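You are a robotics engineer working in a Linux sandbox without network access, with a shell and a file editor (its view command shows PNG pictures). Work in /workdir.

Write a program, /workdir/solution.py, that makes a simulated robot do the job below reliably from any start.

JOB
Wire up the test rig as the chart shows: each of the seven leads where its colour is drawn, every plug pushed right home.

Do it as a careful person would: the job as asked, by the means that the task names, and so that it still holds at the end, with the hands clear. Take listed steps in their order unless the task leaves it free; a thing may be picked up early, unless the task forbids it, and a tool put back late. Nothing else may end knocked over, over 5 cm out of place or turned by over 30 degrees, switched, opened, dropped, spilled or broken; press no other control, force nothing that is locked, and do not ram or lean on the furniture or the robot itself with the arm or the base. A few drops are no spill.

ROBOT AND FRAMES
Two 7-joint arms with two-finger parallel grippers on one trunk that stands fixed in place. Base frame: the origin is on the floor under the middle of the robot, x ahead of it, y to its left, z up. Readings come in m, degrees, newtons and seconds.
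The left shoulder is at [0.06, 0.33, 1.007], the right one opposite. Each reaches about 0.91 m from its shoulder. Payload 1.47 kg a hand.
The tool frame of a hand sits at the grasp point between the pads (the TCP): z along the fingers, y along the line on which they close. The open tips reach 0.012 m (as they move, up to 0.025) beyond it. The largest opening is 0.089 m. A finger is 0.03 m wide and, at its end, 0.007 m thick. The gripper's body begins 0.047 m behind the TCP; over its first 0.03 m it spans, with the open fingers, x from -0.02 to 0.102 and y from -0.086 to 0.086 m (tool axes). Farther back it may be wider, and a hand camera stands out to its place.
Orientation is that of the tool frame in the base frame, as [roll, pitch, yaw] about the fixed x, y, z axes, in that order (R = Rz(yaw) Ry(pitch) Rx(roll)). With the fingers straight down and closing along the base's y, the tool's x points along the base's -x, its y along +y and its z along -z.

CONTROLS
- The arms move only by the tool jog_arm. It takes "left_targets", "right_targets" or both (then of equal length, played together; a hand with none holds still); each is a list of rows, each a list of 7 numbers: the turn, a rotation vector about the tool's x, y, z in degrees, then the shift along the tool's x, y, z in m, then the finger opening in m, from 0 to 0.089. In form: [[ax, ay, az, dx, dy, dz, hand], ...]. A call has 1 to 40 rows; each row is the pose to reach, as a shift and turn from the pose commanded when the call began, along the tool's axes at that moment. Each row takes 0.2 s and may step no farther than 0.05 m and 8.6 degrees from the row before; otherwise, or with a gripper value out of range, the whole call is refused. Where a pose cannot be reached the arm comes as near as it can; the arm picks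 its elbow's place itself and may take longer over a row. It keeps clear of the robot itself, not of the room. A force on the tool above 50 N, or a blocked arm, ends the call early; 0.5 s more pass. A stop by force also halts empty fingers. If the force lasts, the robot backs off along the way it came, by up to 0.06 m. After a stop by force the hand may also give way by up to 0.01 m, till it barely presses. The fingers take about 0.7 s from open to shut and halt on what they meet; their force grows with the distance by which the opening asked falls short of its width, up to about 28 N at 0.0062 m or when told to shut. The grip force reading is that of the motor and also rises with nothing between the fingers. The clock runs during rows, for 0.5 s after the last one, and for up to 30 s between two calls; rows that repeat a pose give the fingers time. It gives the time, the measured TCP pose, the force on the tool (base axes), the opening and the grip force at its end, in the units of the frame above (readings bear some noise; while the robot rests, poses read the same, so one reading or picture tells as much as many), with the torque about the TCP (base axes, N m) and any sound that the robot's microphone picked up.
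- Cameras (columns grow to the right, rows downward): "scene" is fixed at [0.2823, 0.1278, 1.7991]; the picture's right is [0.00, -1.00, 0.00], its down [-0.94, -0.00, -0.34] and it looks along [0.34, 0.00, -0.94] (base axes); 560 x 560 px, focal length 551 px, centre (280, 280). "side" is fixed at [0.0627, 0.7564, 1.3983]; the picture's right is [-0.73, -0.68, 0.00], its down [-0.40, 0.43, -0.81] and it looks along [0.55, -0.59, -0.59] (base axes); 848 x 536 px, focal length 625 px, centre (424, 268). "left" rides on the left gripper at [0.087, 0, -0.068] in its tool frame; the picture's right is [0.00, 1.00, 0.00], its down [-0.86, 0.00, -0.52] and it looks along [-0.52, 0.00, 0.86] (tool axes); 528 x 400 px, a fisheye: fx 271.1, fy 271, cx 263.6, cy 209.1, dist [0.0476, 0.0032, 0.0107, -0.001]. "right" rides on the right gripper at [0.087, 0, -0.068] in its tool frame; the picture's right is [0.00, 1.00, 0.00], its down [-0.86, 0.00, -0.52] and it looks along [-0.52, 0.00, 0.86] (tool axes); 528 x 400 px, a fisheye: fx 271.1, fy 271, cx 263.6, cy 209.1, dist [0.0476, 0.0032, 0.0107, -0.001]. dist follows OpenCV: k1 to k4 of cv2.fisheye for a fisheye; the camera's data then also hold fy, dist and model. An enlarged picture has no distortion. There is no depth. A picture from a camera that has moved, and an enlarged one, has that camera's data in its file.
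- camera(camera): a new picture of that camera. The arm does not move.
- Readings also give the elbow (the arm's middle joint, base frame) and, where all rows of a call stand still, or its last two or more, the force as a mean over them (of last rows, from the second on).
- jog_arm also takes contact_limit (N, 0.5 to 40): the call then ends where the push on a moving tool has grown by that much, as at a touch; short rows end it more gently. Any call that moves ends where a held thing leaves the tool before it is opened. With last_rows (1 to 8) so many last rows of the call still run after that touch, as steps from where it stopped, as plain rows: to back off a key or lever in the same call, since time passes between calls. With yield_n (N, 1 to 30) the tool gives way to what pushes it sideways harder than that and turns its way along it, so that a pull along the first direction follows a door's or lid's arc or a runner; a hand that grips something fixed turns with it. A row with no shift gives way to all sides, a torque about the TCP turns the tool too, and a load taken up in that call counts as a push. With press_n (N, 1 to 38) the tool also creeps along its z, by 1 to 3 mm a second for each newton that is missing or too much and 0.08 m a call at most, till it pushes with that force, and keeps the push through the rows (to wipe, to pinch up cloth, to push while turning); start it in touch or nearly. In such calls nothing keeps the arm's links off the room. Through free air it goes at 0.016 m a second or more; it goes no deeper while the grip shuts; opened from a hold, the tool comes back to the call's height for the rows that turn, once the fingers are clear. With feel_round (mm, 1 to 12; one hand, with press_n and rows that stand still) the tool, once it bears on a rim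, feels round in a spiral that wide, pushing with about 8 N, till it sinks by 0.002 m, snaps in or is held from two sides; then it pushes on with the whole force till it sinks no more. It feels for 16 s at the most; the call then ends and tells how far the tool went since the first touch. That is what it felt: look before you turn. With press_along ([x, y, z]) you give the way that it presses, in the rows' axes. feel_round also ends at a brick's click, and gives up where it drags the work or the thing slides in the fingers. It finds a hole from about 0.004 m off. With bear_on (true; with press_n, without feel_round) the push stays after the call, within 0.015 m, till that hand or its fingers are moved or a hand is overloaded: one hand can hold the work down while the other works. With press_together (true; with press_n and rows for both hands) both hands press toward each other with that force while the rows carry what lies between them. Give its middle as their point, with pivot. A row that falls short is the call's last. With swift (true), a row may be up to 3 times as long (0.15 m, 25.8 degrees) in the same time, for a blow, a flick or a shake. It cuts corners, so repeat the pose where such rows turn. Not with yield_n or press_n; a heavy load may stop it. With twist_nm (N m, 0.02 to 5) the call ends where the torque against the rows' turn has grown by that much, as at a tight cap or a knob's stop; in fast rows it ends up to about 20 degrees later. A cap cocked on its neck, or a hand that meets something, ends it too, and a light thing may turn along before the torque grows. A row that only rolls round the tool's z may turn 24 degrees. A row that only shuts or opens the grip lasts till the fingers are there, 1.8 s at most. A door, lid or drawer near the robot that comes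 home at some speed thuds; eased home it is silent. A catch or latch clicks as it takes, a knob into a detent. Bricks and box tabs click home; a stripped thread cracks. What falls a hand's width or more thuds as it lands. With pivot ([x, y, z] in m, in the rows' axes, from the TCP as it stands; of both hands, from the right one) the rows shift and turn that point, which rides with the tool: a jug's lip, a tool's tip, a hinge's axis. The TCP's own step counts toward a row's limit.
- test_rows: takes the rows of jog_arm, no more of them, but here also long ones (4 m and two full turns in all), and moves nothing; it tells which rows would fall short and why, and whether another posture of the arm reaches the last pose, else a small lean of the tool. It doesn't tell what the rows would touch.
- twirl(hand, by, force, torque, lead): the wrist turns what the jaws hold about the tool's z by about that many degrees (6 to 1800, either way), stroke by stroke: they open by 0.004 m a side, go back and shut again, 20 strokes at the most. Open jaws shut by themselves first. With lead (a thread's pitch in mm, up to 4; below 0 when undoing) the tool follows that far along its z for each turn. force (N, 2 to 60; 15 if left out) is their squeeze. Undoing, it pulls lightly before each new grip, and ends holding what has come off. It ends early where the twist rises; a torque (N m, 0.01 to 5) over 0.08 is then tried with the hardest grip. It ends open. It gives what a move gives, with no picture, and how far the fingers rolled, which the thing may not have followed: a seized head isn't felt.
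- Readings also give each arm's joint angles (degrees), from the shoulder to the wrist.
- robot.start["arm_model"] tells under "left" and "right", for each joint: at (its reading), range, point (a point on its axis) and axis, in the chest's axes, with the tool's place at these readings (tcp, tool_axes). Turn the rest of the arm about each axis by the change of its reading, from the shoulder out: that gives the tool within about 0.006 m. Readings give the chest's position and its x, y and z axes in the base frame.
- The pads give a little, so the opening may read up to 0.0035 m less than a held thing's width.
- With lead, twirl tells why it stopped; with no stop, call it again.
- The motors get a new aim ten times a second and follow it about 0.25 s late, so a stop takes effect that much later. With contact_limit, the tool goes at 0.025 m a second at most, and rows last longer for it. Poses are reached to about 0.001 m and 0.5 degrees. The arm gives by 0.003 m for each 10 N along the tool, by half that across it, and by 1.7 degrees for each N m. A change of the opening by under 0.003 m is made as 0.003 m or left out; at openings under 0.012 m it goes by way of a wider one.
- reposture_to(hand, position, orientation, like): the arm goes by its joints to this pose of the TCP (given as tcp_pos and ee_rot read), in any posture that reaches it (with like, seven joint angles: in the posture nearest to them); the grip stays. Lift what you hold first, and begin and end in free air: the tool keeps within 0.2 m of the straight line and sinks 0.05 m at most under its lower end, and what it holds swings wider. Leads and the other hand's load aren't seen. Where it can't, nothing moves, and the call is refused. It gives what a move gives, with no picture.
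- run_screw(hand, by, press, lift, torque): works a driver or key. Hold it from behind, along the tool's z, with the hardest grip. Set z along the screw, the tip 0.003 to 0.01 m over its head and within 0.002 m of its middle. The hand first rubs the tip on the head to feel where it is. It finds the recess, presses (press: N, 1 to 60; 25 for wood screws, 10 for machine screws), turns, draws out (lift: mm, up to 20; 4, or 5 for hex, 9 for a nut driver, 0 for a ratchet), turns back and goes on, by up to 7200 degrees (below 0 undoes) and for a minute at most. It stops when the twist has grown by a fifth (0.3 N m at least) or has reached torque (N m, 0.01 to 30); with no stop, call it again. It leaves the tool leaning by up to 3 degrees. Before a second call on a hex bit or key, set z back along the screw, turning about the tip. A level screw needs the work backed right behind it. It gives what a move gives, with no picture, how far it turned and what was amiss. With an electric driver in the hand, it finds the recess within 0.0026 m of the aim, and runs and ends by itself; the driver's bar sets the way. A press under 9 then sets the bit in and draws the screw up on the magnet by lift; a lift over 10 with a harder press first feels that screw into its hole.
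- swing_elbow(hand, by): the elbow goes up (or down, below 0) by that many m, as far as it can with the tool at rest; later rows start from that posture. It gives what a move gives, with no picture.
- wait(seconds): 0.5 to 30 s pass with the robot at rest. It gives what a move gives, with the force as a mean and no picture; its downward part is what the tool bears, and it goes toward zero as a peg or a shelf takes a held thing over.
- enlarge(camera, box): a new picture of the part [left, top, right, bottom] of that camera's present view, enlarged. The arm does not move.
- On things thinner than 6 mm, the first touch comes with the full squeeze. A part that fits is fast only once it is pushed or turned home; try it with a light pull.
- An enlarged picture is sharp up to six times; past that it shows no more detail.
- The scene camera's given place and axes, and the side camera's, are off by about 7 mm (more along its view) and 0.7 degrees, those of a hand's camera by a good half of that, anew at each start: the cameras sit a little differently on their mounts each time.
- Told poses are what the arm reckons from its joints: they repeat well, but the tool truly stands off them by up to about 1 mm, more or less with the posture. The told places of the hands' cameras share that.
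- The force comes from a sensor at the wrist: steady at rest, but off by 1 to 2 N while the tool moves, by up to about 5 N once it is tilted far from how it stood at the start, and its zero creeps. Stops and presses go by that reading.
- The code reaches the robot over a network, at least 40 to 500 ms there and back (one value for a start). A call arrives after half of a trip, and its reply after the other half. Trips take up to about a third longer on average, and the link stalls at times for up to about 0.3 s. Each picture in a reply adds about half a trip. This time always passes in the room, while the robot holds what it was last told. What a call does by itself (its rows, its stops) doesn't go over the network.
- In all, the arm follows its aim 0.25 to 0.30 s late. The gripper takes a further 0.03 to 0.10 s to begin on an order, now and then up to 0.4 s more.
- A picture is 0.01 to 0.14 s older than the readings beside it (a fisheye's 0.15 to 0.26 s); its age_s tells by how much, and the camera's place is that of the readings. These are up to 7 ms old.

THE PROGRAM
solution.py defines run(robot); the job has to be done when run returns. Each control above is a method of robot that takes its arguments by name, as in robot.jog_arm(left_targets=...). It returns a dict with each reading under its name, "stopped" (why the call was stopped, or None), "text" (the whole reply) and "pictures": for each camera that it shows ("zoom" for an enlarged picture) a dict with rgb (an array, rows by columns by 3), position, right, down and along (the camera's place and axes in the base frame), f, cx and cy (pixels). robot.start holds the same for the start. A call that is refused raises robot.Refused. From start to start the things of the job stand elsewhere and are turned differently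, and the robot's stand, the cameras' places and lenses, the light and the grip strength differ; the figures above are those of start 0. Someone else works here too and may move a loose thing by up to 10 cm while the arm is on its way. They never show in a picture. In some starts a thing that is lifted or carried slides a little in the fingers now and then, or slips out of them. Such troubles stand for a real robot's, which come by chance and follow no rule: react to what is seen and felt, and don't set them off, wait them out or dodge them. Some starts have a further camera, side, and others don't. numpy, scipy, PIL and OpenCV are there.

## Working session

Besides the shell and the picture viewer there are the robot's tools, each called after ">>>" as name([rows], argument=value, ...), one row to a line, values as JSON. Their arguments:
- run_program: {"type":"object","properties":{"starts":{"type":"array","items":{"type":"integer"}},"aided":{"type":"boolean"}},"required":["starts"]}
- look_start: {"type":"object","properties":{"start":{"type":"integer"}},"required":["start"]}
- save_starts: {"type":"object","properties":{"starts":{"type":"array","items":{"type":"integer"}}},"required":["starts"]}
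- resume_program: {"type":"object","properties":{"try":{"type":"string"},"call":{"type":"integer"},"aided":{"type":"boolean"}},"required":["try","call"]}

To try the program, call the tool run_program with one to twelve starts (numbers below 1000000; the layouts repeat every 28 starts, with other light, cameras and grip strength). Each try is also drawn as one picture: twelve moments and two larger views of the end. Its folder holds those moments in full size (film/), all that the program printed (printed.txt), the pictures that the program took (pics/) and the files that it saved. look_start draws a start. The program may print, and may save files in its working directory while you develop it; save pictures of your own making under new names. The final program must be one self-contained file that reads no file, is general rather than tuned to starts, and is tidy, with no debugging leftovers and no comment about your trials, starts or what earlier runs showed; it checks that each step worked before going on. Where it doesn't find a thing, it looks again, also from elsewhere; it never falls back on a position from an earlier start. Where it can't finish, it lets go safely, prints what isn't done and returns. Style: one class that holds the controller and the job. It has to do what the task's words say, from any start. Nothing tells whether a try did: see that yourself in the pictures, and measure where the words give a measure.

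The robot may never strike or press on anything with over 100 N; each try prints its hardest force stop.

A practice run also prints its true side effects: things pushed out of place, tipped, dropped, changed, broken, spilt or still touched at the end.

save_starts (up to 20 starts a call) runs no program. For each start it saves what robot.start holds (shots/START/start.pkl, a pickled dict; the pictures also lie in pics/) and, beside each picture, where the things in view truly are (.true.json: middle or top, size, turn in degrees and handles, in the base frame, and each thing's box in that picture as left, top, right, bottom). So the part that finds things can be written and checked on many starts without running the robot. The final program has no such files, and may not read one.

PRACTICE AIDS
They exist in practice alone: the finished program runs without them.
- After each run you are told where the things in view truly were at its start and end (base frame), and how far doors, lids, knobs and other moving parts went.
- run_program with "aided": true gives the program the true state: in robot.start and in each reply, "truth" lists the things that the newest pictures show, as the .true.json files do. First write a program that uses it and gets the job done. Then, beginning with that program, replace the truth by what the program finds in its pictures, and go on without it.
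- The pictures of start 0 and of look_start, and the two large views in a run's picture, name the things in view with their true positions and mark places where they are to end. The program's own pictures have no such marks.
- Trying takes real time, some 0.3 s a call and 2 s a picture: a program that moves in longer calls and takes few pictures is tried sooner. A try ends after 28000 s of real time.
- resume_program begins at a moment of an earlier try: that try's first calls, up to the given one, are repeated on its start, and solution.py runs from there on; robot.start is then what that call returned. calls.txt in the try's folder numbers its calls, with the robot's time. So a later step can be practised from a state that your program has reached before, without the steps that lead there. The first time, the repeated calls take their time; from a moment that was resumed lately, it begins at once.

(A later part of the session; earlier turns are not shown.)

```bash
cd /workdir && sed -n 800,1250p dev/main.py
```

```text
        self.touch_down(hand, put)
        self.let_go(hand)
        return True

    def nudge(self, hand, plug):
        """Drags a plug with the shut fingers on its back: away from a wall, or over onto its flat.

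        False if the hand has no way to do so.
        """
        kind, place = plug["kind"], plug["place"]
        forward, sideways = heading(plug["yaw"])
        table, litter, ways, drags = self.obstacles(), self.litter(plug["view"], plug), [], []
        body = np.array([along * forward + across * sideways
                         for along in (-0.012, 0.012, 0.028) for across in (-0.002, 0.002)])
        for angle in (-90, 90) if kind.endswith("on edge") else range(-120, 121, 30):
            way = 0.035 * heading(plug["yaw"] + angle)[0]
            x, y, _ = (place + body[:, None] + np.linspace(0.3 * way, way, 5)).T
            if ((self.height(self.ground, x, y) <= place[2]) & (self.height(self.ground, x, y) >= 0)).all():
                x, y, _ = (place + way + body[:, None] + 0.025 * np.array([sideways, -sideways])).T
                ways.append((abs(angle) / 150 + 3 * (self.height(self.ground, x, y) > 0).mean()
                             + 1000 * self.clutter(plug["view"], litter, place + way, plug["yaw"], kind), way))
        for (cost, way), turn, lean, roll, aside in product(
                ways, (0, 90, 180, 270), (0, -15, 15), (0, -12, 12), (0, 0.35, -0.35, 0.7, -0.7)):
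            pose = np.array([0, 0, 0, self.hand_yaw(hand, plug["yaw"] + turn), lean, roll], float)
            spots = self.outline(0) @ attitude(pose).T
            sole = spots[spots[:, 2] < spots[:, 2].min() + 0.0005]
            offset = aside * max(np.ptp(sole @ sideways) / 2, 0.004)
            pose[:3] = place + offset * sideways + PLUGS[kind][1] * UP - sole.mean(0)
            end = pose + [*way, 0, 0, 0]
            if self.fits(hand, pose, 0, table) and self.fits(hand, end, 0, table):
                drags.append((cost + abs(lean) / 40 + abs(roll) / 20 + abs(aside) + abs(pose[3]) / 500
                              + np.sqrt(self.rests_on(plug, litter, raised(pose, -0.002), 0)[1]) / 3, pose, end))
        for _, pose, end in sorted(drags, key=lambda drag: drag[0])[:30:3]:
            if self.can_follow(hand, [raised(pose, 0.06), pose, end]):
                self.travel(hand, raised(pose, 0.02), 0)
                met = self.touch_down(hand, pose, -0.006)
                self.call("jog_arm", **self.rows(hand, self.steps(hand, [raised(end, met)], 0.0012, 7)),
                          contact_limit=12, press_n=3, press_along=(-attitude(pose)[2]).tolist())
                self.go(hand, raised(self.pose(hand), 0.05))
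                return True
        return False

    # ---------------------------------------------------------------- measuring a plug in the fingers

    @staticmethod
    def silhouette(kind, roll, slope, step):
        """Masks of the body and of the whole of an upright plug, with its tip in their middle."""
        width, thickness, length, tip = PLUGS[kind]
        turn = Rotation.from_euler("z", roll, degrees=True)
        body = turn.apply(list(product((-thickness / 2, thickness / 2), (-width / 2, width / 2),
                                       (tip, tip + length))))
        rim = np.array([heading(yaw)[0] for yaw in range(0, 360, 30)])
        metal = turn.apply(rim * (*TIPS[kind][::-1], 0) / 2)
        parts = [body, np.vstack([metal + 0.001 * UP, metal + tip * UP]),
                 np.vstack([0.0037 * rim + (tip + length) * UP, 0.0028 * rim + (tip + length + 0.008) * UP])]
        size = np.rint(np.array([0.016, 0.064]) / step).astype(int)
        mask, masks = np.zeros(2 * size + 1, np.uint8), []
        for part in parts:
            flat = (part[:, ::2] - part[:, 1:2] * slope) / step + size
            cv2.fillConvexPoly(mask, cv2.convexHull(np.rint(flat[:, ::-1]).astype(np.int32)), 1)
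            masks.append(mask.astype(np.float32))
        return masks[0], masks[-1]

    def fit_held(self, picture, pose, gap, colour, kind, rolls, reach):
        """The score, lean, tip and roll of the plug whose outline fits a picture of the fingers best."""
        step, eye, fits = 0.00025, picture["position"], []
        u, v = mesh(-0.036, 0.022, -reach - 0.013, 0.025, step)
        table, wanted = self.table[picture["hand"]], np.array(TINTS.get(colour, (-0.07, 0.15)))
        for pitch in range(-24, 31, 2):
            axes = attitude(pose) @ attitude([0, 0, 0, 0, 90 - SLANT - pitch, 0]).T
            plane = pose[:3] + points(u, 0, v) @ axes.T
            sight = (pose[:3] - 0.02 * UP - eye) @ axes
            image = cv2.GaussianBlur(shades(sample(picture, plane)), (0, 0), 1.2)
            near, both = (self.hidden(eye, eye + far * (plane[::4, ::4] - eye), pose, gap).astype(np.uint8)
                          for far in (1, 2))
            disc = np.ones((3, 3), np.uint8)
            blind = cv2.dilate(near, disc) | cv2.morphologyEx(both, cv2.MORPH_GRADIENT, disc)
            shown = 1 - blind.repeat(4, 0).repeat(4, 1)[:len(u), :len(u.T)]
            light, tint = image[..., 0] - table[0], image[..., 1:] - table[1:]
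            like = ramp(np.linalg.norm(tint - wanted, axis=-1) / (0.2 + 0.45 * np.linalg.norm(wanted)), 1, 0.5)
            like *= {"black": ramp(light, -0.3, -0.7), "white": ramp(light, -0.8, -0.4)}.get(colour, 1)
            unlike = ((1 - like) * shown).astype(np.float32)
            edges = []
            for axis, window in enumerate(((13, 1), (1, 7))):
                change = np.linalg.norm(cv2.blur(np.gradient(image, axis=axis), window), axis=-1)
                edges.append(((change / (change + 0.012) - 0.4) * shown).astype(np.float32))
            for roll in rolls:
                body, whole = self.silhouette(kind, roll, sight[::2] / sight[1], step)
                score = sum(cv2.filter2D(edge, -1, np.maximum(*(abs(np.gradient(mask, axis=axis))
                                                                for mask in (body, whole))),
                                         borderType=cv2.BORDER_CONSTANT) for axis, edge in enumerate(edges))
                score -= cv2.filter2D(unlike, -1, body * step / 0.006, borderType=cv2.BORDER_CONSTANT)
                score[(u < -0.016) | (u > 0.002) | (abs(v + reach) > 0.009)] = -np.inf
                cell = np.unravel_index(score.argmax(), score.shape)
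                fits.append((score[cell] * step - 0.00015 * abs(pitch), 90 - SLANT - pitch, np.array([u[cell], 0, v[cell]]), roll))
        return max(fits, key=lambda fit: fit[0])

    def gauge(self, hand, socket, behind):
        """Shows the held plug to the other hand's camera, and tells how it sits in the fingers.

        That is the lean at which it hangs upright, the way from the toe to its tip, and its roll.
        """
        side, kind = SIDE[hand], SOCKETS[socket][3]
        self.travel(hand, np.array([0.02, MIDDLE + 0.145 * side, 0.22, -12 * side, 90 - SLANT, 0]), 0)
        pose, gap = self.pose(hand), self.state[hand + "_finger_gap"]
        rolls = self.rolls(hand, kind)
        if not rolls:
            raise RuntimeError("the plug has slipped")
        picture = self.placed(self.photograph(OTHER[hand], pose[:3] - 0.02 * UP, 0.055))
        return self.fit_held(picture, pose, gap, COLOURS[socket], kind, rolls, behind + PLUGS[kind][3])[1:]

    def rolls(self, hand, kind):
        """How a plug may be rolled between the fingers, going by their opening."""
        width, thickness = PLUGS[kind][:2]
        gap, corner = self.state[hand + "_finger_gap"], np.degrees(np.arctan2(thickness, width))
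        for across, rolls in ((width, [0]), (thickness, [90]), (np.hypot(width, thickness), [corner, -corner])):
            if abs(gap - across) < 0.0012:
                return rolls
        return []

    # ---------------------------------------------------------------- plugging in

    def slant_pose(self, hand, plug, behind):
        """The pose that grips a lying plug to push it in, with the toe that far behind its front."""
        toe = plug["place"] + (PLUGS[plug["kind"]][2] / 2 - behind) * heading(plug["yaw"])[0]
        return np.array([*toe, self.hand_yaw(hand, plug["yaw"]), -SLANT, 0])

    def socket_pose(self, hand, socket, lean, tip, roll):
        """The pose in which the tip of a held plug touches a socket, or None if there is no room."""
        width, thickness, _, length = PLUGS[SOCKETS[socket][3]]
        table, outline = self.obstacles(), self.outline(thickness if roll == 90 else width)
        for yaw in (0, 15, -15, 30, -30, 45, -45) if width == thickness else (-roll, 180 - roll):
            toe = self.sockets[socket] - Rotation.from_euler("z", yaw, degrees=True).apply(tip)
            pose = np.array([*toe, yaw, lean, 0])
            if (abs(yaw) <= 90 and self.in_reach(hand, pose, 0.015)
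                    and self.clearance(raised(pose, 0.003 - length), outline, table) > 0):
                return pose
        return None

    def reach_for(self, hand, pose, gap, highest):
        """Lowers the open fingers round a plug; returns how far above the pose they come to rest."""
        self.travel(hand, raised(pose, 0.025), gap)
        met = self.touch_down(hand, pose)
        if met > highest:
            raise RuntimeError("something lies under the fingers")
        return met

    def square_up(self, hand, kind, slant):
        """Grips a plug anew from the side till it no longer jams corner to corner."""
        width = PLUGS[kind][0]
        for roll in (12, -12):
            if len(self.rolls(hand, kind)) < 2:
                return
            askew = slant + [*0.008 * heading(slant[3])[0], 0, 0, roll]
            self.fingers(hand, width + 0.01)
            self.go(hand, raised(slant, 0.007), raised(askew, 0.009))
            self.touch_down(hand, raised(askew, 0.003))
            self.fingers(hand, self.fingers(hand, 0) + 0.0015)
            self.go(hand, raised(slant, 0.004))
            self.touch_down(hand, slant)
            self.fingers(hand, 0)

    def let_go(self, hand):
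        self.fingers(hand, max(self.state[hand + "_finger_gap"], 0.012) + 0.008)
        self.move(hand, raised(self.pose(hand), 0.05))

    def shove(self, hand, *shifts):
        """Shifts the gripping hand on from its last aim; returns the force that it then meets."""
        axes = attitude(self.pose(hand))
        rows = [[0, 0, 0, *(shift @ axes).tolist(), 0] for shift in (*shifts, shifts[-1])]
        self.call("jog_arm", **{hand + "_targets": rows})
        return self.force(hand)

    def force(self, hand):
        return np.array(self.state[hand + "_wrist_force"]) @ self.axes

    def plumb(self, hand):
        """The way to aim for a push straight down, since the arm creeps forward under load."""
        return 0.25 * heading(self.pose(hand)[3])[0] - UP

    def bear_down(self, hand, zero, engaged=False):
        """Pushes harder step by step till the plug snaps in, bears on the rim or is stuck.

        Tells whether it snapped in and the force gave way; it does not if a cable lies under it.
        """
        start, easy = self.pose(hand)[2], self.snapped
        for _ in range(16):
            force, sunk = self.force(hand) - zero, start - self.pose(hand)[2]
            if force[2] > (19 if (engaged or sunk > 0.0007) and not self.snapped else 11.5):
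                break
            snapped = self.snapped
            step = self.plumb(hand) if force[2] > 1.5 else -UP
            force = self.shove(hand, 0.0025 * step + 0.0003 * force * (1 - UP)) - zero
            easy = easy if snapped else self.snapped and force[2] < 18.5
        return easy

    def ease_off(self, hand):
        self.move(hand, raised(self.pose(hand), -0.003), step=0.001, contact_limit=1)

    def peck(self, hand, mouth, kind, zero):
        """Feels for the hole by setting the tip down here and there, never dragging it, and pushes.

        Returns how deep the plug went, and whether it snapped home.
        """
        guess = np.mean(self.misses[hand], axis=0)
        self.move(hand, raised(mouth, -0.004), step=0.001, contact_limit=2)
        start, plumb = self.pose(hand), self.plumb(hand)
        aim = free = np.zeros(3)
        rim, spacing = start[2], 0.0016 if kind in ("banana", "barrel") else 0.0009
        spots = [spacing * np.array([x + y % 2 / 2, 0.87 * y, 0]) for x, y in product(range(-3, 4), repeat=2)]
        spots.sort(key=lambda spot: np.hypot(spot[0], 1.2 * spot[1]))
        for index, spot in enumerate(spots[:13]):
            spot = spot + (rim - start[2]) * UP
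            way = [spot + 0.003 * plumb, spot + 0.0055 * plumb]
            if index:
                way = [free, free + 0.003 * UP, *[spot + rise * UP for rise in (0.003, 0.002, 0.0007, 0)], *way]
            force = self.shove(hand, *(point - aim for point in way)) - zero
            aim, free, height = way[-1], spot, self.pose(hand)[2]
            if rim - height > 0.0006 or force[2] < 2:
                aside = self.pose(hand)[1] - mouth[1]
                home = self.bear_down(hand, zero)
                depth = rim - self.pose(hand)[2]
                if home:
                    self.misses[hand].append(guess + (spot[0], aside))
                if self.snapped or height - self.pose(hand)[2] > 0.0007:
                    return depth, home
                self.ease_off(hand)
                aim = free = (self.pose(hand) - start)[:3]
                rim = self.pose(hand)[2]
            elif index:
                rim = max(rim, height)
        return 0, False

    def push_in(self, hand, socket, mouth):
        """Pushes the gripped plug home from over its socket; tells whether it snapped in."""
        place, kind = self.sockets[socket], SOCKETS[socket][3]
        forward, sideways = heading(mouth[3])
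        mouth = mouth + [*np.mean(self.misses[hand], axis=0), 0, 0, 0, 0]
        self.travel(hand, raised(mouth, 0.03), 0)
        self.move(hand, raised(mouth, 0.005), step=0.008)
        self.snapped, zero = False, self.force(hand)
        depth, home = self.peck(hand, mouth, kind, zero)
        self.ease_off(hand)
        toe = place - 0.011 * forward + 0.032 * UP + ((self.pose(hand)[:3] - place) @ sideways) * sideways
        firm = np.array([*toe, mouth[3], 90 - SLANT, 0])
        if depth > 0.0025 and not self.snapped:
            self.fingers(hand, self.state[hand + "_finger_gap"] + 0.004)
            self.move(hand, firm, step=0.005)
            self.fingers(hand, 0)
            home = self.bear_down(hand, zero, engaged=True)
            self.ease_off(hand)
        if home:
            self.filled[socket] = firm
        return home

    @staticmethod
    def way_out(pose):
        """Poses that draw the hand off a standing plug and out from under its cable."""
        back = heading(pose[3])[0]
        return [pose + [*out * back + up * UP, 0, lean, 0]
                for out, up, lean in ((0.028, 0.015, -10), (0.065, 0.125, -35))]

    def deliver(self, hand, socket, slant, behind):
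        """Plugs in what the hand holds; if that fails, lays it down in the given pose."""
        trouble = "the plug did not go in"
        try:
            for _ in range(3):
                mouth = self.socket_pose(hand, socket, *self.gauge(hand, socket, behind))
                if mouth is None:
                    raise RuntimeError("the plug sits badly in the fingers")
                if self.push_in(hand, socket, mouth):
                    break
                self.move(hand, raised(self.pose(hand), 0.03), step=0.005)
        except RuntimeError as error:
            trouble = str(error)
        if socket in self.filled:
            self.fingers(hand, self.state[hand + "_finger_gap"] + 0.007)
            self.move(hand, *self.way_out(self.filled[socket]), step=0.02)
            return
        if self.state[hand + "_finger_gap"] > 0.001:
            self.travel(hand, raised(slant, 0.04) - [*0.02 * heading(slant[3])[0], 0, 0, 0], 0)
            self.go(hand, raised(slant, 0.025))
            self.touch_down(hand, slant)
        raise RuntimeError(trouble)

    def take(self, hand, plug, socket):
        """Grips a plug where it lies and plugs it in; False if there is no room for that."""
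        kind, (_, thickness, _, tip) = SOCKETS[socket][3], PLUGS[plug["kind"]]
        roll = 0 if plug["kind"] == kind else 90
        behind = 0.028 if roll or kind in ("banana", "barrel") else 0.022 if "phone" in socket else 0.0265
        slant, gap = self.slant_pose(hand, plug, behind), PLUGS[kind][0] + 0.01
        litter, lowest = self.litter(plug["view"], plug), PLUGS[kind][1] - 0.007
        if not (plug["kind"].split()[0] == kind and self.fits(hand, slant, gap, self.obstacles())
                and self.socket_pose(hand, socket, 90 - SLANT, [-thickness / 2, 0, -behind - tip], roll) is not None
                and all(self.rests_on(plug, litter, slant, opening)[0] < lowest
                        for opening in (gap - 0.006, gap + 0.002))
                and self.can_follow(hand, [raised(slant, 0.06), slant, raised(slant, 0.1)])):
            return False
        met = self.reach_for(hand, slant, gap, thickness - 0.0055)
        self.fingers(hand, 0)
        self.square_up(hand, kind, raised(slant, met))
        if not self.rolls(hand, kind):
            raise RuntimeError("the fingers do not hold the plug alone")
        self.deliver(hand, socket, slant, behind)
        return True

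    def lay_anew(self, hand, socket):
        """Pulls a plug, hoists its lead, lays the far end out on the table and plugs it in again."""
        side, pose, kind = SIDE[hand], self.filled[socket], SOCKETS[socket][3]
        near, far = self.way_out(pose)
        self.travel(hand, far, PLUGS[kind][0] + 0.01)
        self.go(hand, near, pose, step=0.02)
        self.fingers(hand, 0)
        if not self.rolls(hand, kind):
            self.fingers(hand, PLUGS[kind][0] + 0.01)
            self.go(hand, near, far, step=0.02)
            raise RuntimeError("the plug could not be gripped in its socket")
        del self.filled[socket]
        self.move(hand, raised(pose, 0.03), step=0.005)
        high = self.station(0.53, pose[1] - MIDDLE, 0.5, 0, 90 - SLANT)
        out = np.array([-0.02, MIDDLE + 0.36 * side, 0.5, 0, 30, 0])
        if not self.move(hand, raised(pose, 0.15), high, out, step=0.01, contact_limit=7):
            self.move(hand, raised(out, -0.22), step=0.02)
        self.deliver(hand, socket, np.array([-0.04, MIDDLE + 0.3 * side, 0, -30 * side, -SLANT, 0]), 0.032)

    # ---------------------------------------------------------------- the job

    def attempt(self, hand, what, action, *arguments):
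        """Runs a step; where it fails, says so and frees the hand."""
        try:
            return action(hand, *arguments)
        except (RuntimeError, self.robot.Refused) as trouble:
            print(f"{what}: {trouble}")
            self.let_go(hand)
            return True

    def work_on(self, hand, colour, sockets, socket, used):
        """Plugs in a loose end, or moves it if it lies badly; False if it is not to be found or had."""
        self.rest(hand)
        kinds = {SOCKETS[name][3] for name in sockets if name not in self.filled}
        tether = self.sockets[next((name for name in sockets if name in self.filled), socket)]
        wide, plugs = self.find_plugs(hand, colour, kinds, SOCKETS[socket][3])
        plugs.sort(key=lambda plug: (plug["kind"] not in kinds, SIDE[hand] * plug["place"][1]))
        means = {"take": lambda plug: self.take(hand, plug, socket),
                 "shift": lambda plug: self.shift(hand, plug, wide, tether),
                 "nudge": lambda plug: self.nudge(hand, plug)}
        order = ["take", "shift", "nudge"] if plugs and plugs[0]["kind"] in kinds else ["take", "nudge", "shift"]
        for name, plug in product(sorted(order, key=lambda name: used[name] // 2), plugs):
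            used[name] += 1
            if means[name](plug):
                return True
            used[name] -= 1
        return False

    def fill(self, hand, socket):
        """Gets the right plug into a socket, by one means after another."""
        colour = COLOURS[socket]
        sockets = LEADS[colour]
        for again in range(3):
            done = [name for name in sockets if name in self.filled]
            if again and len(done) == 1:
                self.attempt(hand, f"{colour} lead", self.lay_anew, done[0])
            used = Counter()
            for _ in range(6):
                if socket in self.filled:
                    return
                if not self.attempt(hand, f"{colour} to {socket}", self.work_on, colour, sockets, socket, used):
                    break

    def run(self):
        self.survey()
        for hand, side in SIDE.items():
            self.travel(OTHER[hand], np.array([0, MIDDLE - 0.155 * side, 0.25, 90 * side, 65, 0]))
            for socket in ORDER[hand]:
                self.fill(hand, socket)
            for arm in SIDE:
                self.rest(arm)
        missing = [name for name in SOCKETS if name not in self.filled]
        print("Not plugged in: " + ", ".join(missing) if missing else "All leads are plugged in.")


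def run(robot):
    Wiring(robot).run()
```

```bash
cd /workdir && cat dev/dbg.py; cat tmp/ed.py; cat tmp/sm.py; cat tmp/lg.py
```

```text
import time as _time, pickle as _pickle, traceback as _tb, sys as _sys
def _callers(n=8):
    f=_sys._getframe(2); out=[]
    while f and len(out)<n: out.append(f.f_code.co_name); f=f.f_back
    return out
CAP=1500
SKIP=('left',)
class Dbg(Wiring):
    def __init__(s, robot):
        s.f=open('log.txt','w'); s.n=0; s.k=0; s.t0=_time.time(); s.tag='survey'
        super().__init__(robot)
    def log(s,*a):
        with np.printoptions(precision=4,suppress=True,linewidth=200): print(*a,file=s.f,flush=True)
    def call(s,name,**kw):
        if _time.time()-s.t0>CAP: raise KeyError('time cap')
        who=[f for f in _callers() if f not in('move','go','call','travel','attempt')][:2]
        try: r=super().call(name,**kw)
        except Exception as e: s.log('  REFUSED',name,who,e); raise
        s.n+=1
        h=kw.get('hand') or kw.get('camera') or ('left' if 'left_targets' in kw else 'right')
        if name in('camera','enlarge') or h not in SIDE:
            s.truth=r.get('truth'); return r
        p=s.pose(h)
        extra=[l for l in r['text'].split('\n') if not l.startswith(('clock','left_','right_','chest','left joints','right joints'))]
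        s.log(f"  {s.n} t={r.get('clock'):.0f} {'<'.join(who)} {h[0]} [{p[0]*1e3:.1f} {p[1]*1e3:.1f} {p[2]*1e3:.1f} | {p[3]:.0f} {p[4]:.1f} {p[5]:.0f}] F={s.state[h+'_wrist_force']} gap={s.state[h+'_finger_gap']*1e3:.1f} q={[round(x) for x in s.state[h+'_joint angles']]}",*[e[:170] for e in extra if not e.startswith('stops so far')])
        return r
    def can_follow(s,hand,way):
        tr=s.robot.test_rows; txt=['refused']
        class R:
            Refused=s.robot.Refused
            def test_rows(_,**k):
                r=tr(**k); txt[0]=r['text']; return r
        real,s.robot=s.robot,R()
        try: ok=super().can_follow(hand,way)
        finally: s.robot=real
        s.n+=1
        if not ok: s.log('  cannot follow',np.round(way[-1],2),txt[0][txt[0].find('(row'):][:70])
        return ok
    def photograph(s,hand,about=None,radius=None,tag=None):
        p=super().photograph(hand,about,radius); s.k+=1
        tag=tag or _callers()[0]
        d={k:v for k,v in p.items() if k!='rgb'}
        d.update(table=s.table,origin=s.origin,rig_axes=s.axes,mount=s.mount[hand],about=about,job=s.tag,filled=set(s.filled),truth=getattr(s,'truth',None),png=cv2.imencode('.png',p['rgb'])[1])
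        _pickle.dump(d,open(f'p{s.k:03d}_{tag}.pkl','wb')); s.log(f'  pic {s.k} {tag}')
        return p
    def survey(s):
        super().survey(); s.log('RIG',s.origin,np.degrees(np.arctan2(s.axes[1,0],s.axes[0,0])),s.mount)
    def detect(s,*a):
        r=super().detect(*a)
        s.log('  detect',*[f"({p['place'][0]*1e3:.0f},{p['place'][1]*1e3:.0f},{p['place'][2]*1e3:.0f} {p['yaw']} {p['kind'][:3].replace(' o','e')} {p['score']:.2f})" for p in r]); return r
    def _m(s,name,hand,plug,*a):
        s.log('>>',name,plug['kind'],np.round(plug['place']*1e3),plug['yaw'])
        r=getattr(super(),name)(hand,plug,*a)
        if not r: s.log('   no way')
        return r
    def take(s,*a): return s._m('take',*a)
    def shift(s,*a): return s._m('shift',*a)
    def nudge(s,*a): return s._m('nudge',*a)
    def fill(s,hand,socket):
        if hand not in SKIP: return super().fill(hand,socket)
    def lay_anew(s,*a): s.log('>> lay_anew',a[1]); return super().lay_anew(*a)
    def work_on(s,hand,colour,sockets,socket,used):
        if s.tag!=(colour,socket) or not used:
            s.tag=(colour,socket); s.log('==',colour,socket,'call',s.n,'real',round(_time.time()-s.t0))
        _pickle.dump({k:v for k,v in s.__dict__.items() if k in('origin','axes','mount','gap','yaw','filled','joints','n','k','misses','table')},open(f'state_{s.n:04d}.pkl','wb'))
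        if not hasattr(s,'lensed'): s.lensed=1; _pickle.dump(s.lens,open('lens.pkl','wb'))
        return super().work_on(hand,colour,sockets,socket,used)
    def fit_held(s,picture,pose,gap,colour,kind,rolls,reach):
        _pickle.dump((pose,gap,kind,rolls,reach),open(f'p{s.k:03d}_gauge.arg','wb'))
        r=super().fit_held(picture,pose,gap,colour,kind,rolls,reach); tr=''
        c0=pose[:3]+attitude(pose)@attitude([0,0,0,0,r[1],0]).T@(r[2]+[0,0,(PLUGS[kind][2]+PLUGS[kind][3])/2])
        for x in s.truth or []:
            c=(np.array(x['centre'])-s.origin)@s.axes if 'plug' in x['name'] else 9
            if np.linalg.norm(c-pose[:3])<0.04: tr=f"true tilt {x['tilt']} err {np.round((c0-c)*1e3,1)}"
        s.log(f'  held {r[0]*1e3:.0f} lean {r[1]:.0f} tip {r[2][0]*1e3:.1f} {r[2][2]*1e3:.1f} roll {r[3]:.0f}',tr)
        return r
    def shove(s,hand,*a):
        lg=s.log; s.log=lambda *a:None; sn=s.snapped
        try: F=super().shove(hand,*a)
        finally: del s.log
        d=(s.pose(hand)[:3]-s.mouth[:3])*1e3; F0=F-s.zero
        s.trace.append((f"({d[0]:.1f},{d[1]:.1f})" if len(a)>1 else '')+f"{-d[2]:.1f}:{F0[2]:.0f}"+('*' if s.snapped and not sn else ''))
        return F
    def force(s,hand):
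        F=super().force(hand)
        if _callers()[0]=='push_in': s.zero=F
        return F
    def push_in(s,hand,socket,mouth):
        s.mouth=mouth; s.trace=[]
        try: ok=super().push_in(hand,socket,mouth)
        finally: s.log('  PUSH',socket,'OK' if socket in s.filled else 'FAIL',' '.join(s.trace),'miss',np.round(s.misses[hand][-1]*1e3,1))
        return ok
    def ease_off(s,hand):
        s.trace.append('|'); return super().ease_off(hand)
_print=print
def print(*a,**k):
    if 'file' in k: return _print(*a,**k)
    _W.log('!!',*a)
    if str(a[0]).startswith(('Not plugged','All leads')): _print(*a)
def run(robot):
    global _W
    _W=w=Dbg(robot)
    try: w.run()
    except Exception: w.log(_tb.format_exc()); _print(_tb.format_exc()[-60:])
    w.log('END real',round(_time.time()-w.t0))
def _truth(w,h,pt=None):
    w.call('camera',camera=h); P=w.pose(h)[:3] if pt is None else pt
    for t in w.truth or []:
        c=(np.array(t['centre'])-w.origin)@w.axes if 'plug' in t['name'] else 9
        if np.linalg.norm(c-P)<0.035: return f"rel {np.round((c-P)*1e3,1)} z {t['centre'][2]} tilt {t['tilt']}"
def _heard(r): return ' '.join(l[7:] for l in r['text'].split('\n') if l.startswith('heard'))
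def _went(r): return ' '.join(l[l.find('['):] for l in r['text'].split('\n') if 'went' in l)
s=open('/workdir/dev/main.py').read()
def rep(a,b):
    global s
    assert s.count(a)>=1,a
    s=s.replace(a,b)
def between(a,b,new):
    global s
    i=s.index(a); j=s.index(b,i); s=s[:i]+new+s[j:]
def done():
    open('/workdir/dev/main.py','w').write(s)
    open('/workdir/solution.py','w').write(s+open('/workdir/dev/dbg.py').read())
    compile(s,'m','exec')
import sys,re
# one line per socket: tactics, failures
for f in sys.argv[1:]:
    print('---',f.split('/')[1]); line=''; prev=None; n0=0
    L=open(f).read().split('\n')
    for i,l in enumerate(L):
        if l.startswith('=='):
            m=re.match(r'== (\w+) (.*) call (\d+)',l); key=m.group(2)
            if key!=prev:
                if line: print(line[:W] if (W:=int(__import__('os').environ.get('W',260))) else line)
                line=f"{m.group(3)} {key}:"; prev=key
            else: line+=' =='
        elif l.startswith('>>'):
            ok=not any(x.startswith('   no way') for x in L[i+1:next((j for j in range(i+1,len(L)) if L[j].startswith(('>>','=='))),len(L))])
            m=re.match(r'>> (\w+) (.*) \[ *(\S+) +(\S+) .*\] (\S+)',l)
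            if not m: line+=' ANEW'
            elif ok: line+=f" {m.group(1)[0].upper()}{'e' if 'edge' in m.group(2) else ''}({m.group(3)[:-1]},{m.group(4)[:-1]},{m.group(5)})"
        elif 'PUSH' in l: line+=' ok' if ' OK ' in l else ' FAIL'
        elif l.startswith('!!'): line+=' !'+l.split(': ')[-1].replace('the ','')[:22]
        elif 'pop' in l: line+=' POP'
        elif 'thud' in l: line+=' THUD'
        elif re.search(r'above 50|blocked',l): line+=' STOP'
    print(line[:300])
import sys,re
# lg.py run start from to : compact log between call numbers
f=f'runs/{sys.argv[1]}_start{sys.argv[2]}/log.txt'; a,b=int(sys.argv[3]),int(sys.argv[4]); n=0
for l in open(f):
    m=re.match(r'  (\d+) t=',l)
    if m: n=int(m.group(1))
    if a<=n<=b:
        l=re.sub(r' q=\[.*?\]','' if len(sys.argv)<6 else r'\g<0>',l.rstrip()); l=re.sub(r'stopped in row \d+ \(\w+ hand\): the force on the tool changed.*','touch',l)
        if re.search(r' (rest|aim)<',l) and 'heard' not in l: continue
        print(l[:230])
```

View /workdir/start0/pics/000_side.png

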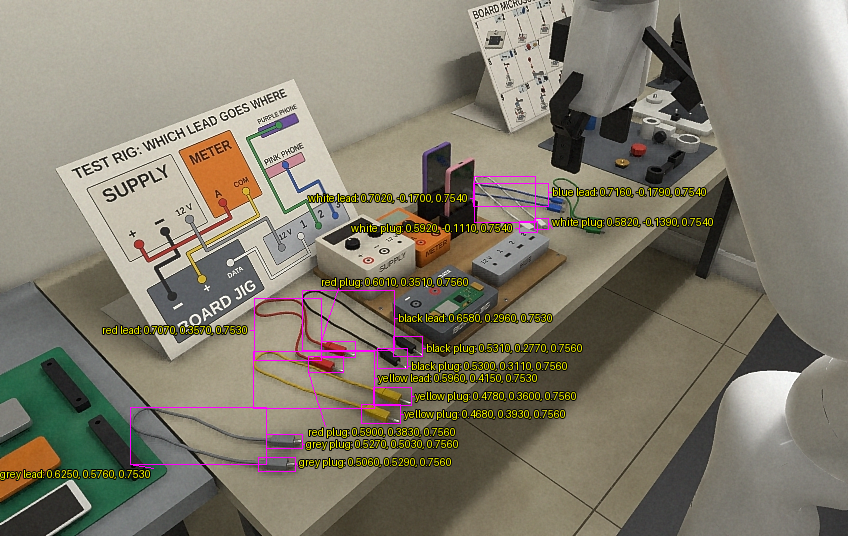

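```bash
cd /workdir && ls runs | tail -25; ls runs/036_start14 | head -20; ls runs/036_start14/film; W=290 python tmp/sm.py runs/036_start*/log.txt
```

```text
029_start7
029_start8
030_start5
031_start5
032_start5
033_start5
034_start5
035_start1
035_start10
035_start11
035_start12
035_start2
035_start3
035_start5
035_start9
036_start13
036_start14
036_start15
036_start16
036_start17
036_start18
036_start19
036_start20
036_start21
036_start22
calls.txt
film
film.png
lens.pkl
log.txt
p001_survey.pkl
p002_survey.pkl
p003_survey.pkl
p004_survey.pkl
p005_survey.pkl
p006_survey.pkl
p007_survey.pkl
p008_survey.pkl
p009_survey.pkl
p010_survey.pkl
p011_survey.pkl
p012_find_plugs.pkl
p013_look_closely.pkl
p014_find_plugs.pkl
p015_look_closely.pkl
00_0s.png
01_37s.png
02_72s.png
03_115s.png
04_164s.png
05_228s.png
06_289s.png
07_398s.png
08_552s.png
09_683s.png
10_799s.png
11_903s.png
--- 036_start13
46 jig DATA: S(-99,-304,340) T(-72,-347,8) ok
88 hub 1: S(-95,-246,44) S(-61,-366,76) N(-67,-368,72) N(-64,-369,76) S(-61,-370,76) S(-79,-368,68) ANEW POP FAIL POP ok == S(8,-393,96) S(-58,-380,80) N(-81,-372,68) N(-78,-374,72) S(-74,-376,72) S(-51,-361,76) ANEW POP !plug has slipped == S(-48,-364,68) T(-60,-405,80) ok
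390 purple phone: S(41,-464,352) S(-2,-408,352) T(-58,-344,348) FAIL FAIL FAIL !plug did not go in N(-49,-350,324) N(-46,-351,320)
--- 036_start14
47 jig DATA: S(15,-372,4) T(-14,-374,4) FAIL !plug sits badly in fin S(-12,-371,16) T(-44,-374,16) !plug sits badly in fin N(-42,-375,4) N(-61,-385,4) == S(-92,-387,4) S(-44,-354,340) T(-58,-373,340) ok
235 hub 1: N(-31,-270,24) T(-50,-291,24) ok
276 purple phone: S(-86,-479,32) T(-13,-378,28) ok
320 hub 2: T(5,-374,28) ok
344 pink phone: S(-86,-352,28) T(-59,-377,28) ok
388 hub 3: N(40,-270,340) T(30,-300,348) ok !jig -, jig +, hub 12V,
--- 036_start15
49 jig DATA: T(6,-316,348) !held thing left tool;  T(-2,-316,348) ok
102 hub 1: N(33,-270,20) S(28,-279,24) S(28,-301,40) POP !right hand did not arr T(-10,-321,44) !something lies under f N(-8,-320,44) T(-24,-306,32) !something lies under f ANEW !plug could not be grip == T(-19,-303,28) !something lies under f S(-8,-293,36) S(2,-326,44) T(-22,-308,36) !som
405 purple phone: S(-39,-448,16) S(6,-356,352) T(11,-331,336) ok
472 hub 2: !it found no way there; == Ne(103,-304,32) S(114,-320,36) Te(26,-331,32) ok
530 pink phone: S(-90,-362,336) T(-1,-332,336) FAIL
--- 036_start16
49 jig DATA: S(6,-302,0) T(-60,-331,0) ok
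92 hub 1: N(21,-270,16) N(24,-271,16) S(24,-276,24) POP S(-22,-297,32) S(-39,-344,28) S(-44,-316,4) ANEW !plug could not be grip == T(-76,-347,4) FAIL ok
247 purple phone: S(-61,-505,12) T(-75,-350,352) ok
292 hub 2: T(43,-367,36) !plug sits badly in fin T(41,-371,44) FAIL FAIL FAIL !plug did not go in S(39,-372,72) S(17,-405,92) Ne(-9,-394,96) Ne(-13,-389,96) ANEW POP FAIL
--- 036_start17
52 jig DATA: S(-108,-264,4) N(-69,-303,356) T(-91,-287,0) ok
112 hub 1: Se(-106,-228,40) Te(-13,-328,64) ok
156 purple phone: S(58,-466,32) S(-14,-333,12) T(-1,-379,12) ok
228 hub 2: Ne(84,-348,48) Ne(79,-343,44) Se(70,-332,40) Se(21,-344,36) Te(0,-360,36) ok
318 pink phone: S(86,-236,8) S(46,-326,36) N(42,-322,36) N(25,-335,32) S(46,-326,40) S(35,-318,32) == S(41,-321,32) S(45,-324,36) N(41,-322,32) N(24,-332,32) S(25,-332,32)
--- 036_start18
52 jig DATA: T(-84,-287,32) FAIL !plug has slipped == ==
140 hub 1: S(-72,-307,84) T(-77,-388,88) ok
186 purple phone: S(55,-534,8) T(-28,-349,356) ok
237 hub 2: S(55,-404,44) T(-11,-334,24) ok
279 pink phone: S(7,-404,20) S(-15,-348,16) T(-60,-360,16) ok
343 hub 3: T(-7,-348,40) ok !jig -, jig +, jig DATA
--- 036_start19
46 jig DATA: S(-33,-297,344) T(-61,-318,344) ok
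88 hub 1: Ne(-29,-268,356) Ne(-32,-281,4) Se(-32,-293,12) Se(-75,-300,20) Te(-64,-330,36) ok
177 purple phone: S(3,-475,328) T(-1,-347,328) FAIL ok
253 hub 2: S(108,-287,60) S(22,-329,40) T(18,-362,44) ok
320 pink phone: Ne(-63,-374,60) Ne(-89,-359,52) Se(-112,-339,44) Te(-75,-376,52) ok
392 hub 3: S(-84,-165,344) THUD S(6,-272,36) N(10,-337,48) N(14,-310,40) T(-6,-322,40) !something lies under f S(0,-312,40) ANEW
--- 036_start20
47 jig DATA: S(-73,-308,0) T(-74,-348,0) ok
89 hub 1: Ne(-74,-270,16) Ne(-77,-274,12) Se(-75,-280,16) T(-61,-330,48) STOP ok
171 purple phone: S(-21,-512,344) S(18,-350,324) T(-15,-359,324) ok
232 hub 2: Ne(93,-308,32) Ne(94,-308,32) Se(94,-308,32) Te(22,-328,32) ok
301 pink phone: S(11,-414,352) T(1,-347,352) ok
344 hub 3: Te(3,-352,52) ok !jig -, jig +, hub 12V,
--- 036_start21
44 jig DATA: S(41,-331,340) T(1,-345,340) ok
85 hub 1: S(50,-270,24) T(3,-334,44) !something lies under f T(3,-335,44) !something lies under f S(3,-334,44) N(-32,-338,36) N(-30,-336,36) ANEW POP ok == Ne(14,-436,88) Ne(17,-438,84) S(27,-439,84) T(-75,-390,68) ok
269 purple phone: N(-39,-430,8) S(-48,-442,4) T(-17,-348,348) ok
335 hub 2: Ne(67,-288,20) Ne(69,-288,20) Se(69,-288,20) !something lies under f Se(69,-289,20) !something lies under f Ne(69,-289,20) Ne(70,-289,20) ANEW POP FAIL !plug has slipped == T(41,-395,40) ok
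496 pink phone: N(43,-359,16)
--- 036_start22
49 jig DATA: S(-92,-311,344) T(-60,-316,344) ok
90 hub 1: T(-112,-258,352) ok
142 purple phone: T(-69,-380,36) ok
170 hub 2: S(-29,-285,52) S(5,-320,84) N(43,-340,100) Ne(41,-335,104) Ne(29,-334,96) Ne(16,-330,88) ANEW POP ok == S(-9,-417,48) S(-52,-418,40) N(-88,-376,28) N(-79,-375,32) S(-77,-374,32) S(-13,-433,40) ANEW !plug sits badly in fin == T(-80,-471,324) !something lies under f T(-81,-470,320) !somethi
```

View /workdir/runs/036_start14/film.png

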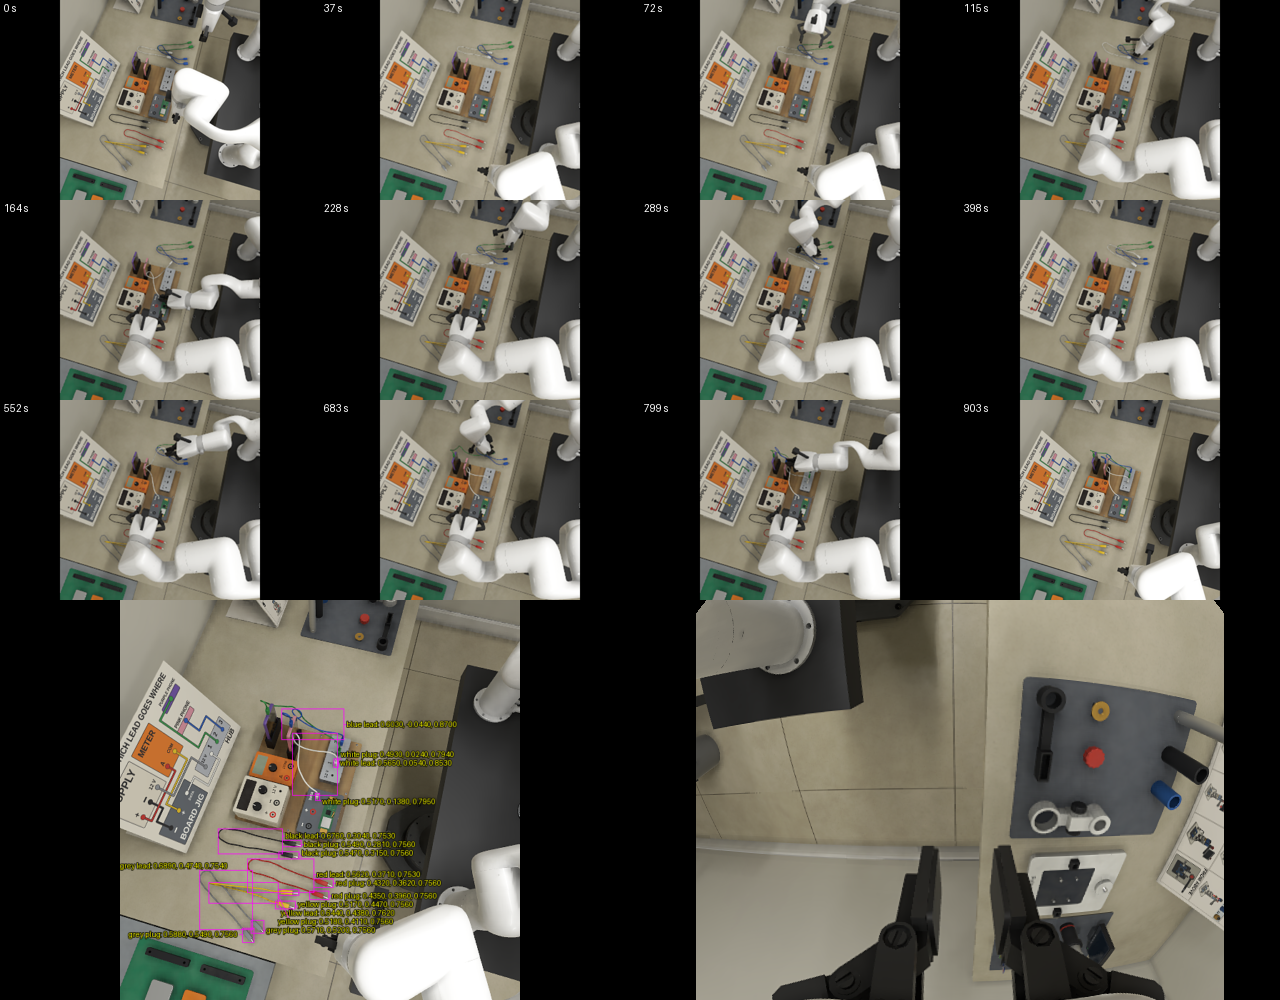

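```bash
cd /workdir && grep -B1 -h "PUSH.*FAIL" runs/036_start*/log.txt | grep PUSH | cut -c1-330; echo; grep -n "above 50\|blocked" runs/036_start*/log.txt | cut -c1-300
```

```text
  PUSH jig DATA FAIL (0.4,-0.5)0.2:4 0.7:7 1.1:10 2.0:12 2.0:15 2.2:18 3.4:19 | miss [ 0.  -0.3]
  PUSH purple phone FAIL (-0.4,-0.5)0.8:6 (-1.2,-0.6)0.7:6 (0.5,0.0)0.8:6 (-0.6,-1.6)0.8:6 (-0.9,0.3)0.8:6 (0.1,-1.4)0.9:6 (0.2,-0.0)0.8:6 (-1.4,-1.5)0.6:6 (-2.1,-0.1)0.6:5 (0.8,-1.2)0.9:6 (1.0,0.1)0.6:6 (-2.2,-0.5)0.9:6 (1.5,-0.5)0.7:6 | miss [ 0.  -0.1]
  PUSH purple phone FAIL (-0.3,-0.5)0.6:6 (-0.8,-0.7)0.6:6 (1.0,0.3)0.8:6 (-0.4,-1.3)0.6:6 (-0.3,0.2)0.4:6 (0.8,-0.8)0.4:6 (0.2,0.2)0.7:6 (-1.4,-1.2)0.7:6 (-1.4,0.5)0.6:6 (1.9,-1.2)0.7:6 (1.3,0.2)0.7:6 (-1.6,-0.8)0.6:6 (1.8,-0.2)0.5:6 | miss [ 0.  -0.1]
  PUSH purple phone FAIL (0.0,0.0)0.4:6 (-1.1,-0.2)0.5:6 (0.6,0.3)0.5:6 (-1.0,-1.1)0.5:6 (-0.4,0.7)0.5:5 (-0.1,-0.4)0.6:6 (0.6,0.5)0.7:6 (-1.5,-0.9)0.5:6 (-1.5,0.7)0.5:6 (1.3,-1.1)0.6:5 (1.2,0.7)0.3:6 (-2.0,-0.3)0.6:6 (1.6,0.6)0.7:5 | miss [ 0.  -0.1]
  PUSH jig DATA FAIL (-0.9,0.5)-0.7:7 (-0.9,0.2)0.8:6 0.9:8 2.5:11 2.9:13 3.4:15 4.4:17 5.6:19 7.0:21 | 2.2:3 2.1:6 2.3:8 2.3:11 2.3:15 2.3:18 2.2:21 | miss [0. 0.]
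  PUSH pink phone FAIL (-0.8,-1.3)-0.1:4 0.3:6 0.6:8 1.7:10 1.8:13 2.6:15 miss [ 0.2 -1. ]
  PUSH hub 1 FAIL (-0.0,-0.3)-1.4:10 (-0.2,1.1)1.1:7 1.4:10 1.3:15 | (-0.2,1.0)2.2:10 (-2.0,-1.8)-1.1:18 (-2.5,-0.3)-1.0:11 (-1.4,-2.2)-1.1:11 (-1.7,-0.8)-1.0:11 (-2.9,-1.8)-0.9:11 (-2.9,-0.7)-1.0:11 (-0.4,-2.1)-0.9:11 (-0.2,-0.7)-1.0:11 (-3.5,-1.0)-1.0:11 (0.1,-1.2)-1.1:11 | miss [0.9 0.2]
  PUSH hub 2 FAIL (-0.2,1.0)-2.2:11 (-0.4,1.1)-2.2:10 (1.2,1.0)-2.3:11 (-0.2,0.4)-2.3:10 (-0.6,1.4)-2.4:11 (-0.3,0.2)-2.2:11 (0.4,1.8)-2.3:10 (-1.3,0.4)-2.3:10 (-1.9,1.9)-2.3:11 (1.2,0.3)-2.2:10 (1.5,1.6)-2.3:10 (-1.6,0.6)-2.4:11 (2.1,0.8)-2.2:11 | miss [0.5 0.8]
  PUSH hub 2 FAIL (0.5,0.3)0.7:11 (-0.3,-0.0)0.7:11 (1.5,0.2)0.5:11 (-0.4,-0.5)0.6:11 (0.1,1.4)0.7:11 (0.9,-0.5)1.2:9 1.3:15 | (0.6,1.5)1.4:13 (-1.0,-0.8)1.3:14 (-1.7,1.9)1.2:13 (1.5,-0.3)1.3:13 (1.5,1.2)1.2:13 (-1.2,0.3)1.4:12 (2.2,0.2)1.2:13 | miss [0.5 0.8]
  PUSH hub 2 FAIL (-0.0,0.7)0.1:10 (-0.6,0.1)0.1:11 (1.1,0.2)0.3:11 (-0.1,-0.3)0.4:10 (-0.1,0.7)0.2:11 (0.7,0.8)0.4:11 (0.7,1.4)0.4:11 (-1.2,0.2)0.3:11 (-1.0,1.3)0.3:11 (1.7,-0.3)0.2:11 (1.0,2.0)0.4:11 (-2.1,1.1)0.4:11 (1.8,1.2)0.1:11 | miss [0.5 0.8]
  PUSH purple phone FAIL (-1.1,0.3)9.0:-0 11.7:-0 14.2:-0 16.6:-0 19.1:-0 21.7:-0 23.8:-0 26.3:-0 29.0:-0 31.2:0 34.0:-0 36.7:-0 39.2:-0 41.1:-0 43.6:-0 46.5:-0 miss [0.5 0.8]
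  PUSH jig DATA FAIL (-0.5,0.2)0.8:5 1.5:8 1.7:10 2.6:11 3.4:13 4.3:16 5.8:18 5.8:19 5.8:24 | 2.7:0 5.8:0 6.8:3 6.8:8 6.7:10 6.7:13 6.7:15 6.6:17 6.4:21 | miss [0. 0.]
  PUSH purple phone FAIL (0.3,0.2)1.5:5 (-0.3,-0.1)1.6:5 (1.9,0.1)1.7:5 (0.4,-0.7)1.6:5 (-0.1,0.6)1.7:5 (0.5,-0.8)1.4:5 (0.9,0.7)1.7:5 (-1.1,-1.0)1.8:4 (-0.6,1.3)1.6:5 (2.0,-0.7)1.7:5 (1.8,1.4)1.8:5 (-1.0,-0.2)1.6:5 (1.9,0.3)1.6:5 | miss [ 0. -0.]
  PUSH purple phone FAIL (-1.5,-0.3)9.3:0 11.6:0 14.1:0 16.4:-0 19.1:0 22.4:0 22.8:3 22.9:5 23.2:8 23.4:11 23.4:13 23.6:16 23.9:19 24.0:21 | 10.0:0 13.0:0 15.1:0 18.1:0 20.3:0 23.4:0 25.4:0 27.5:0 30.6:0 32.9:-0 35.9:-0 37.9:0 41.0:-0 42.9:0 46.1:0 48.0:0 | miss [-1.4 -1.2]

runs/036_start20/log.txt:142:  169 t=299 ease_off<ease_off r [-22.2 -158.6 62.7 | -1 64.6 2] F=[0.8, 0.4, 0.5] gap=17.0 q=[-44, -71, 104, 142, -38, -3, 128] the right forearm leant on something, up to 31 N stopped in row 3 (right hand): the arm was blocked (forearm on the robot's body); the commande
```

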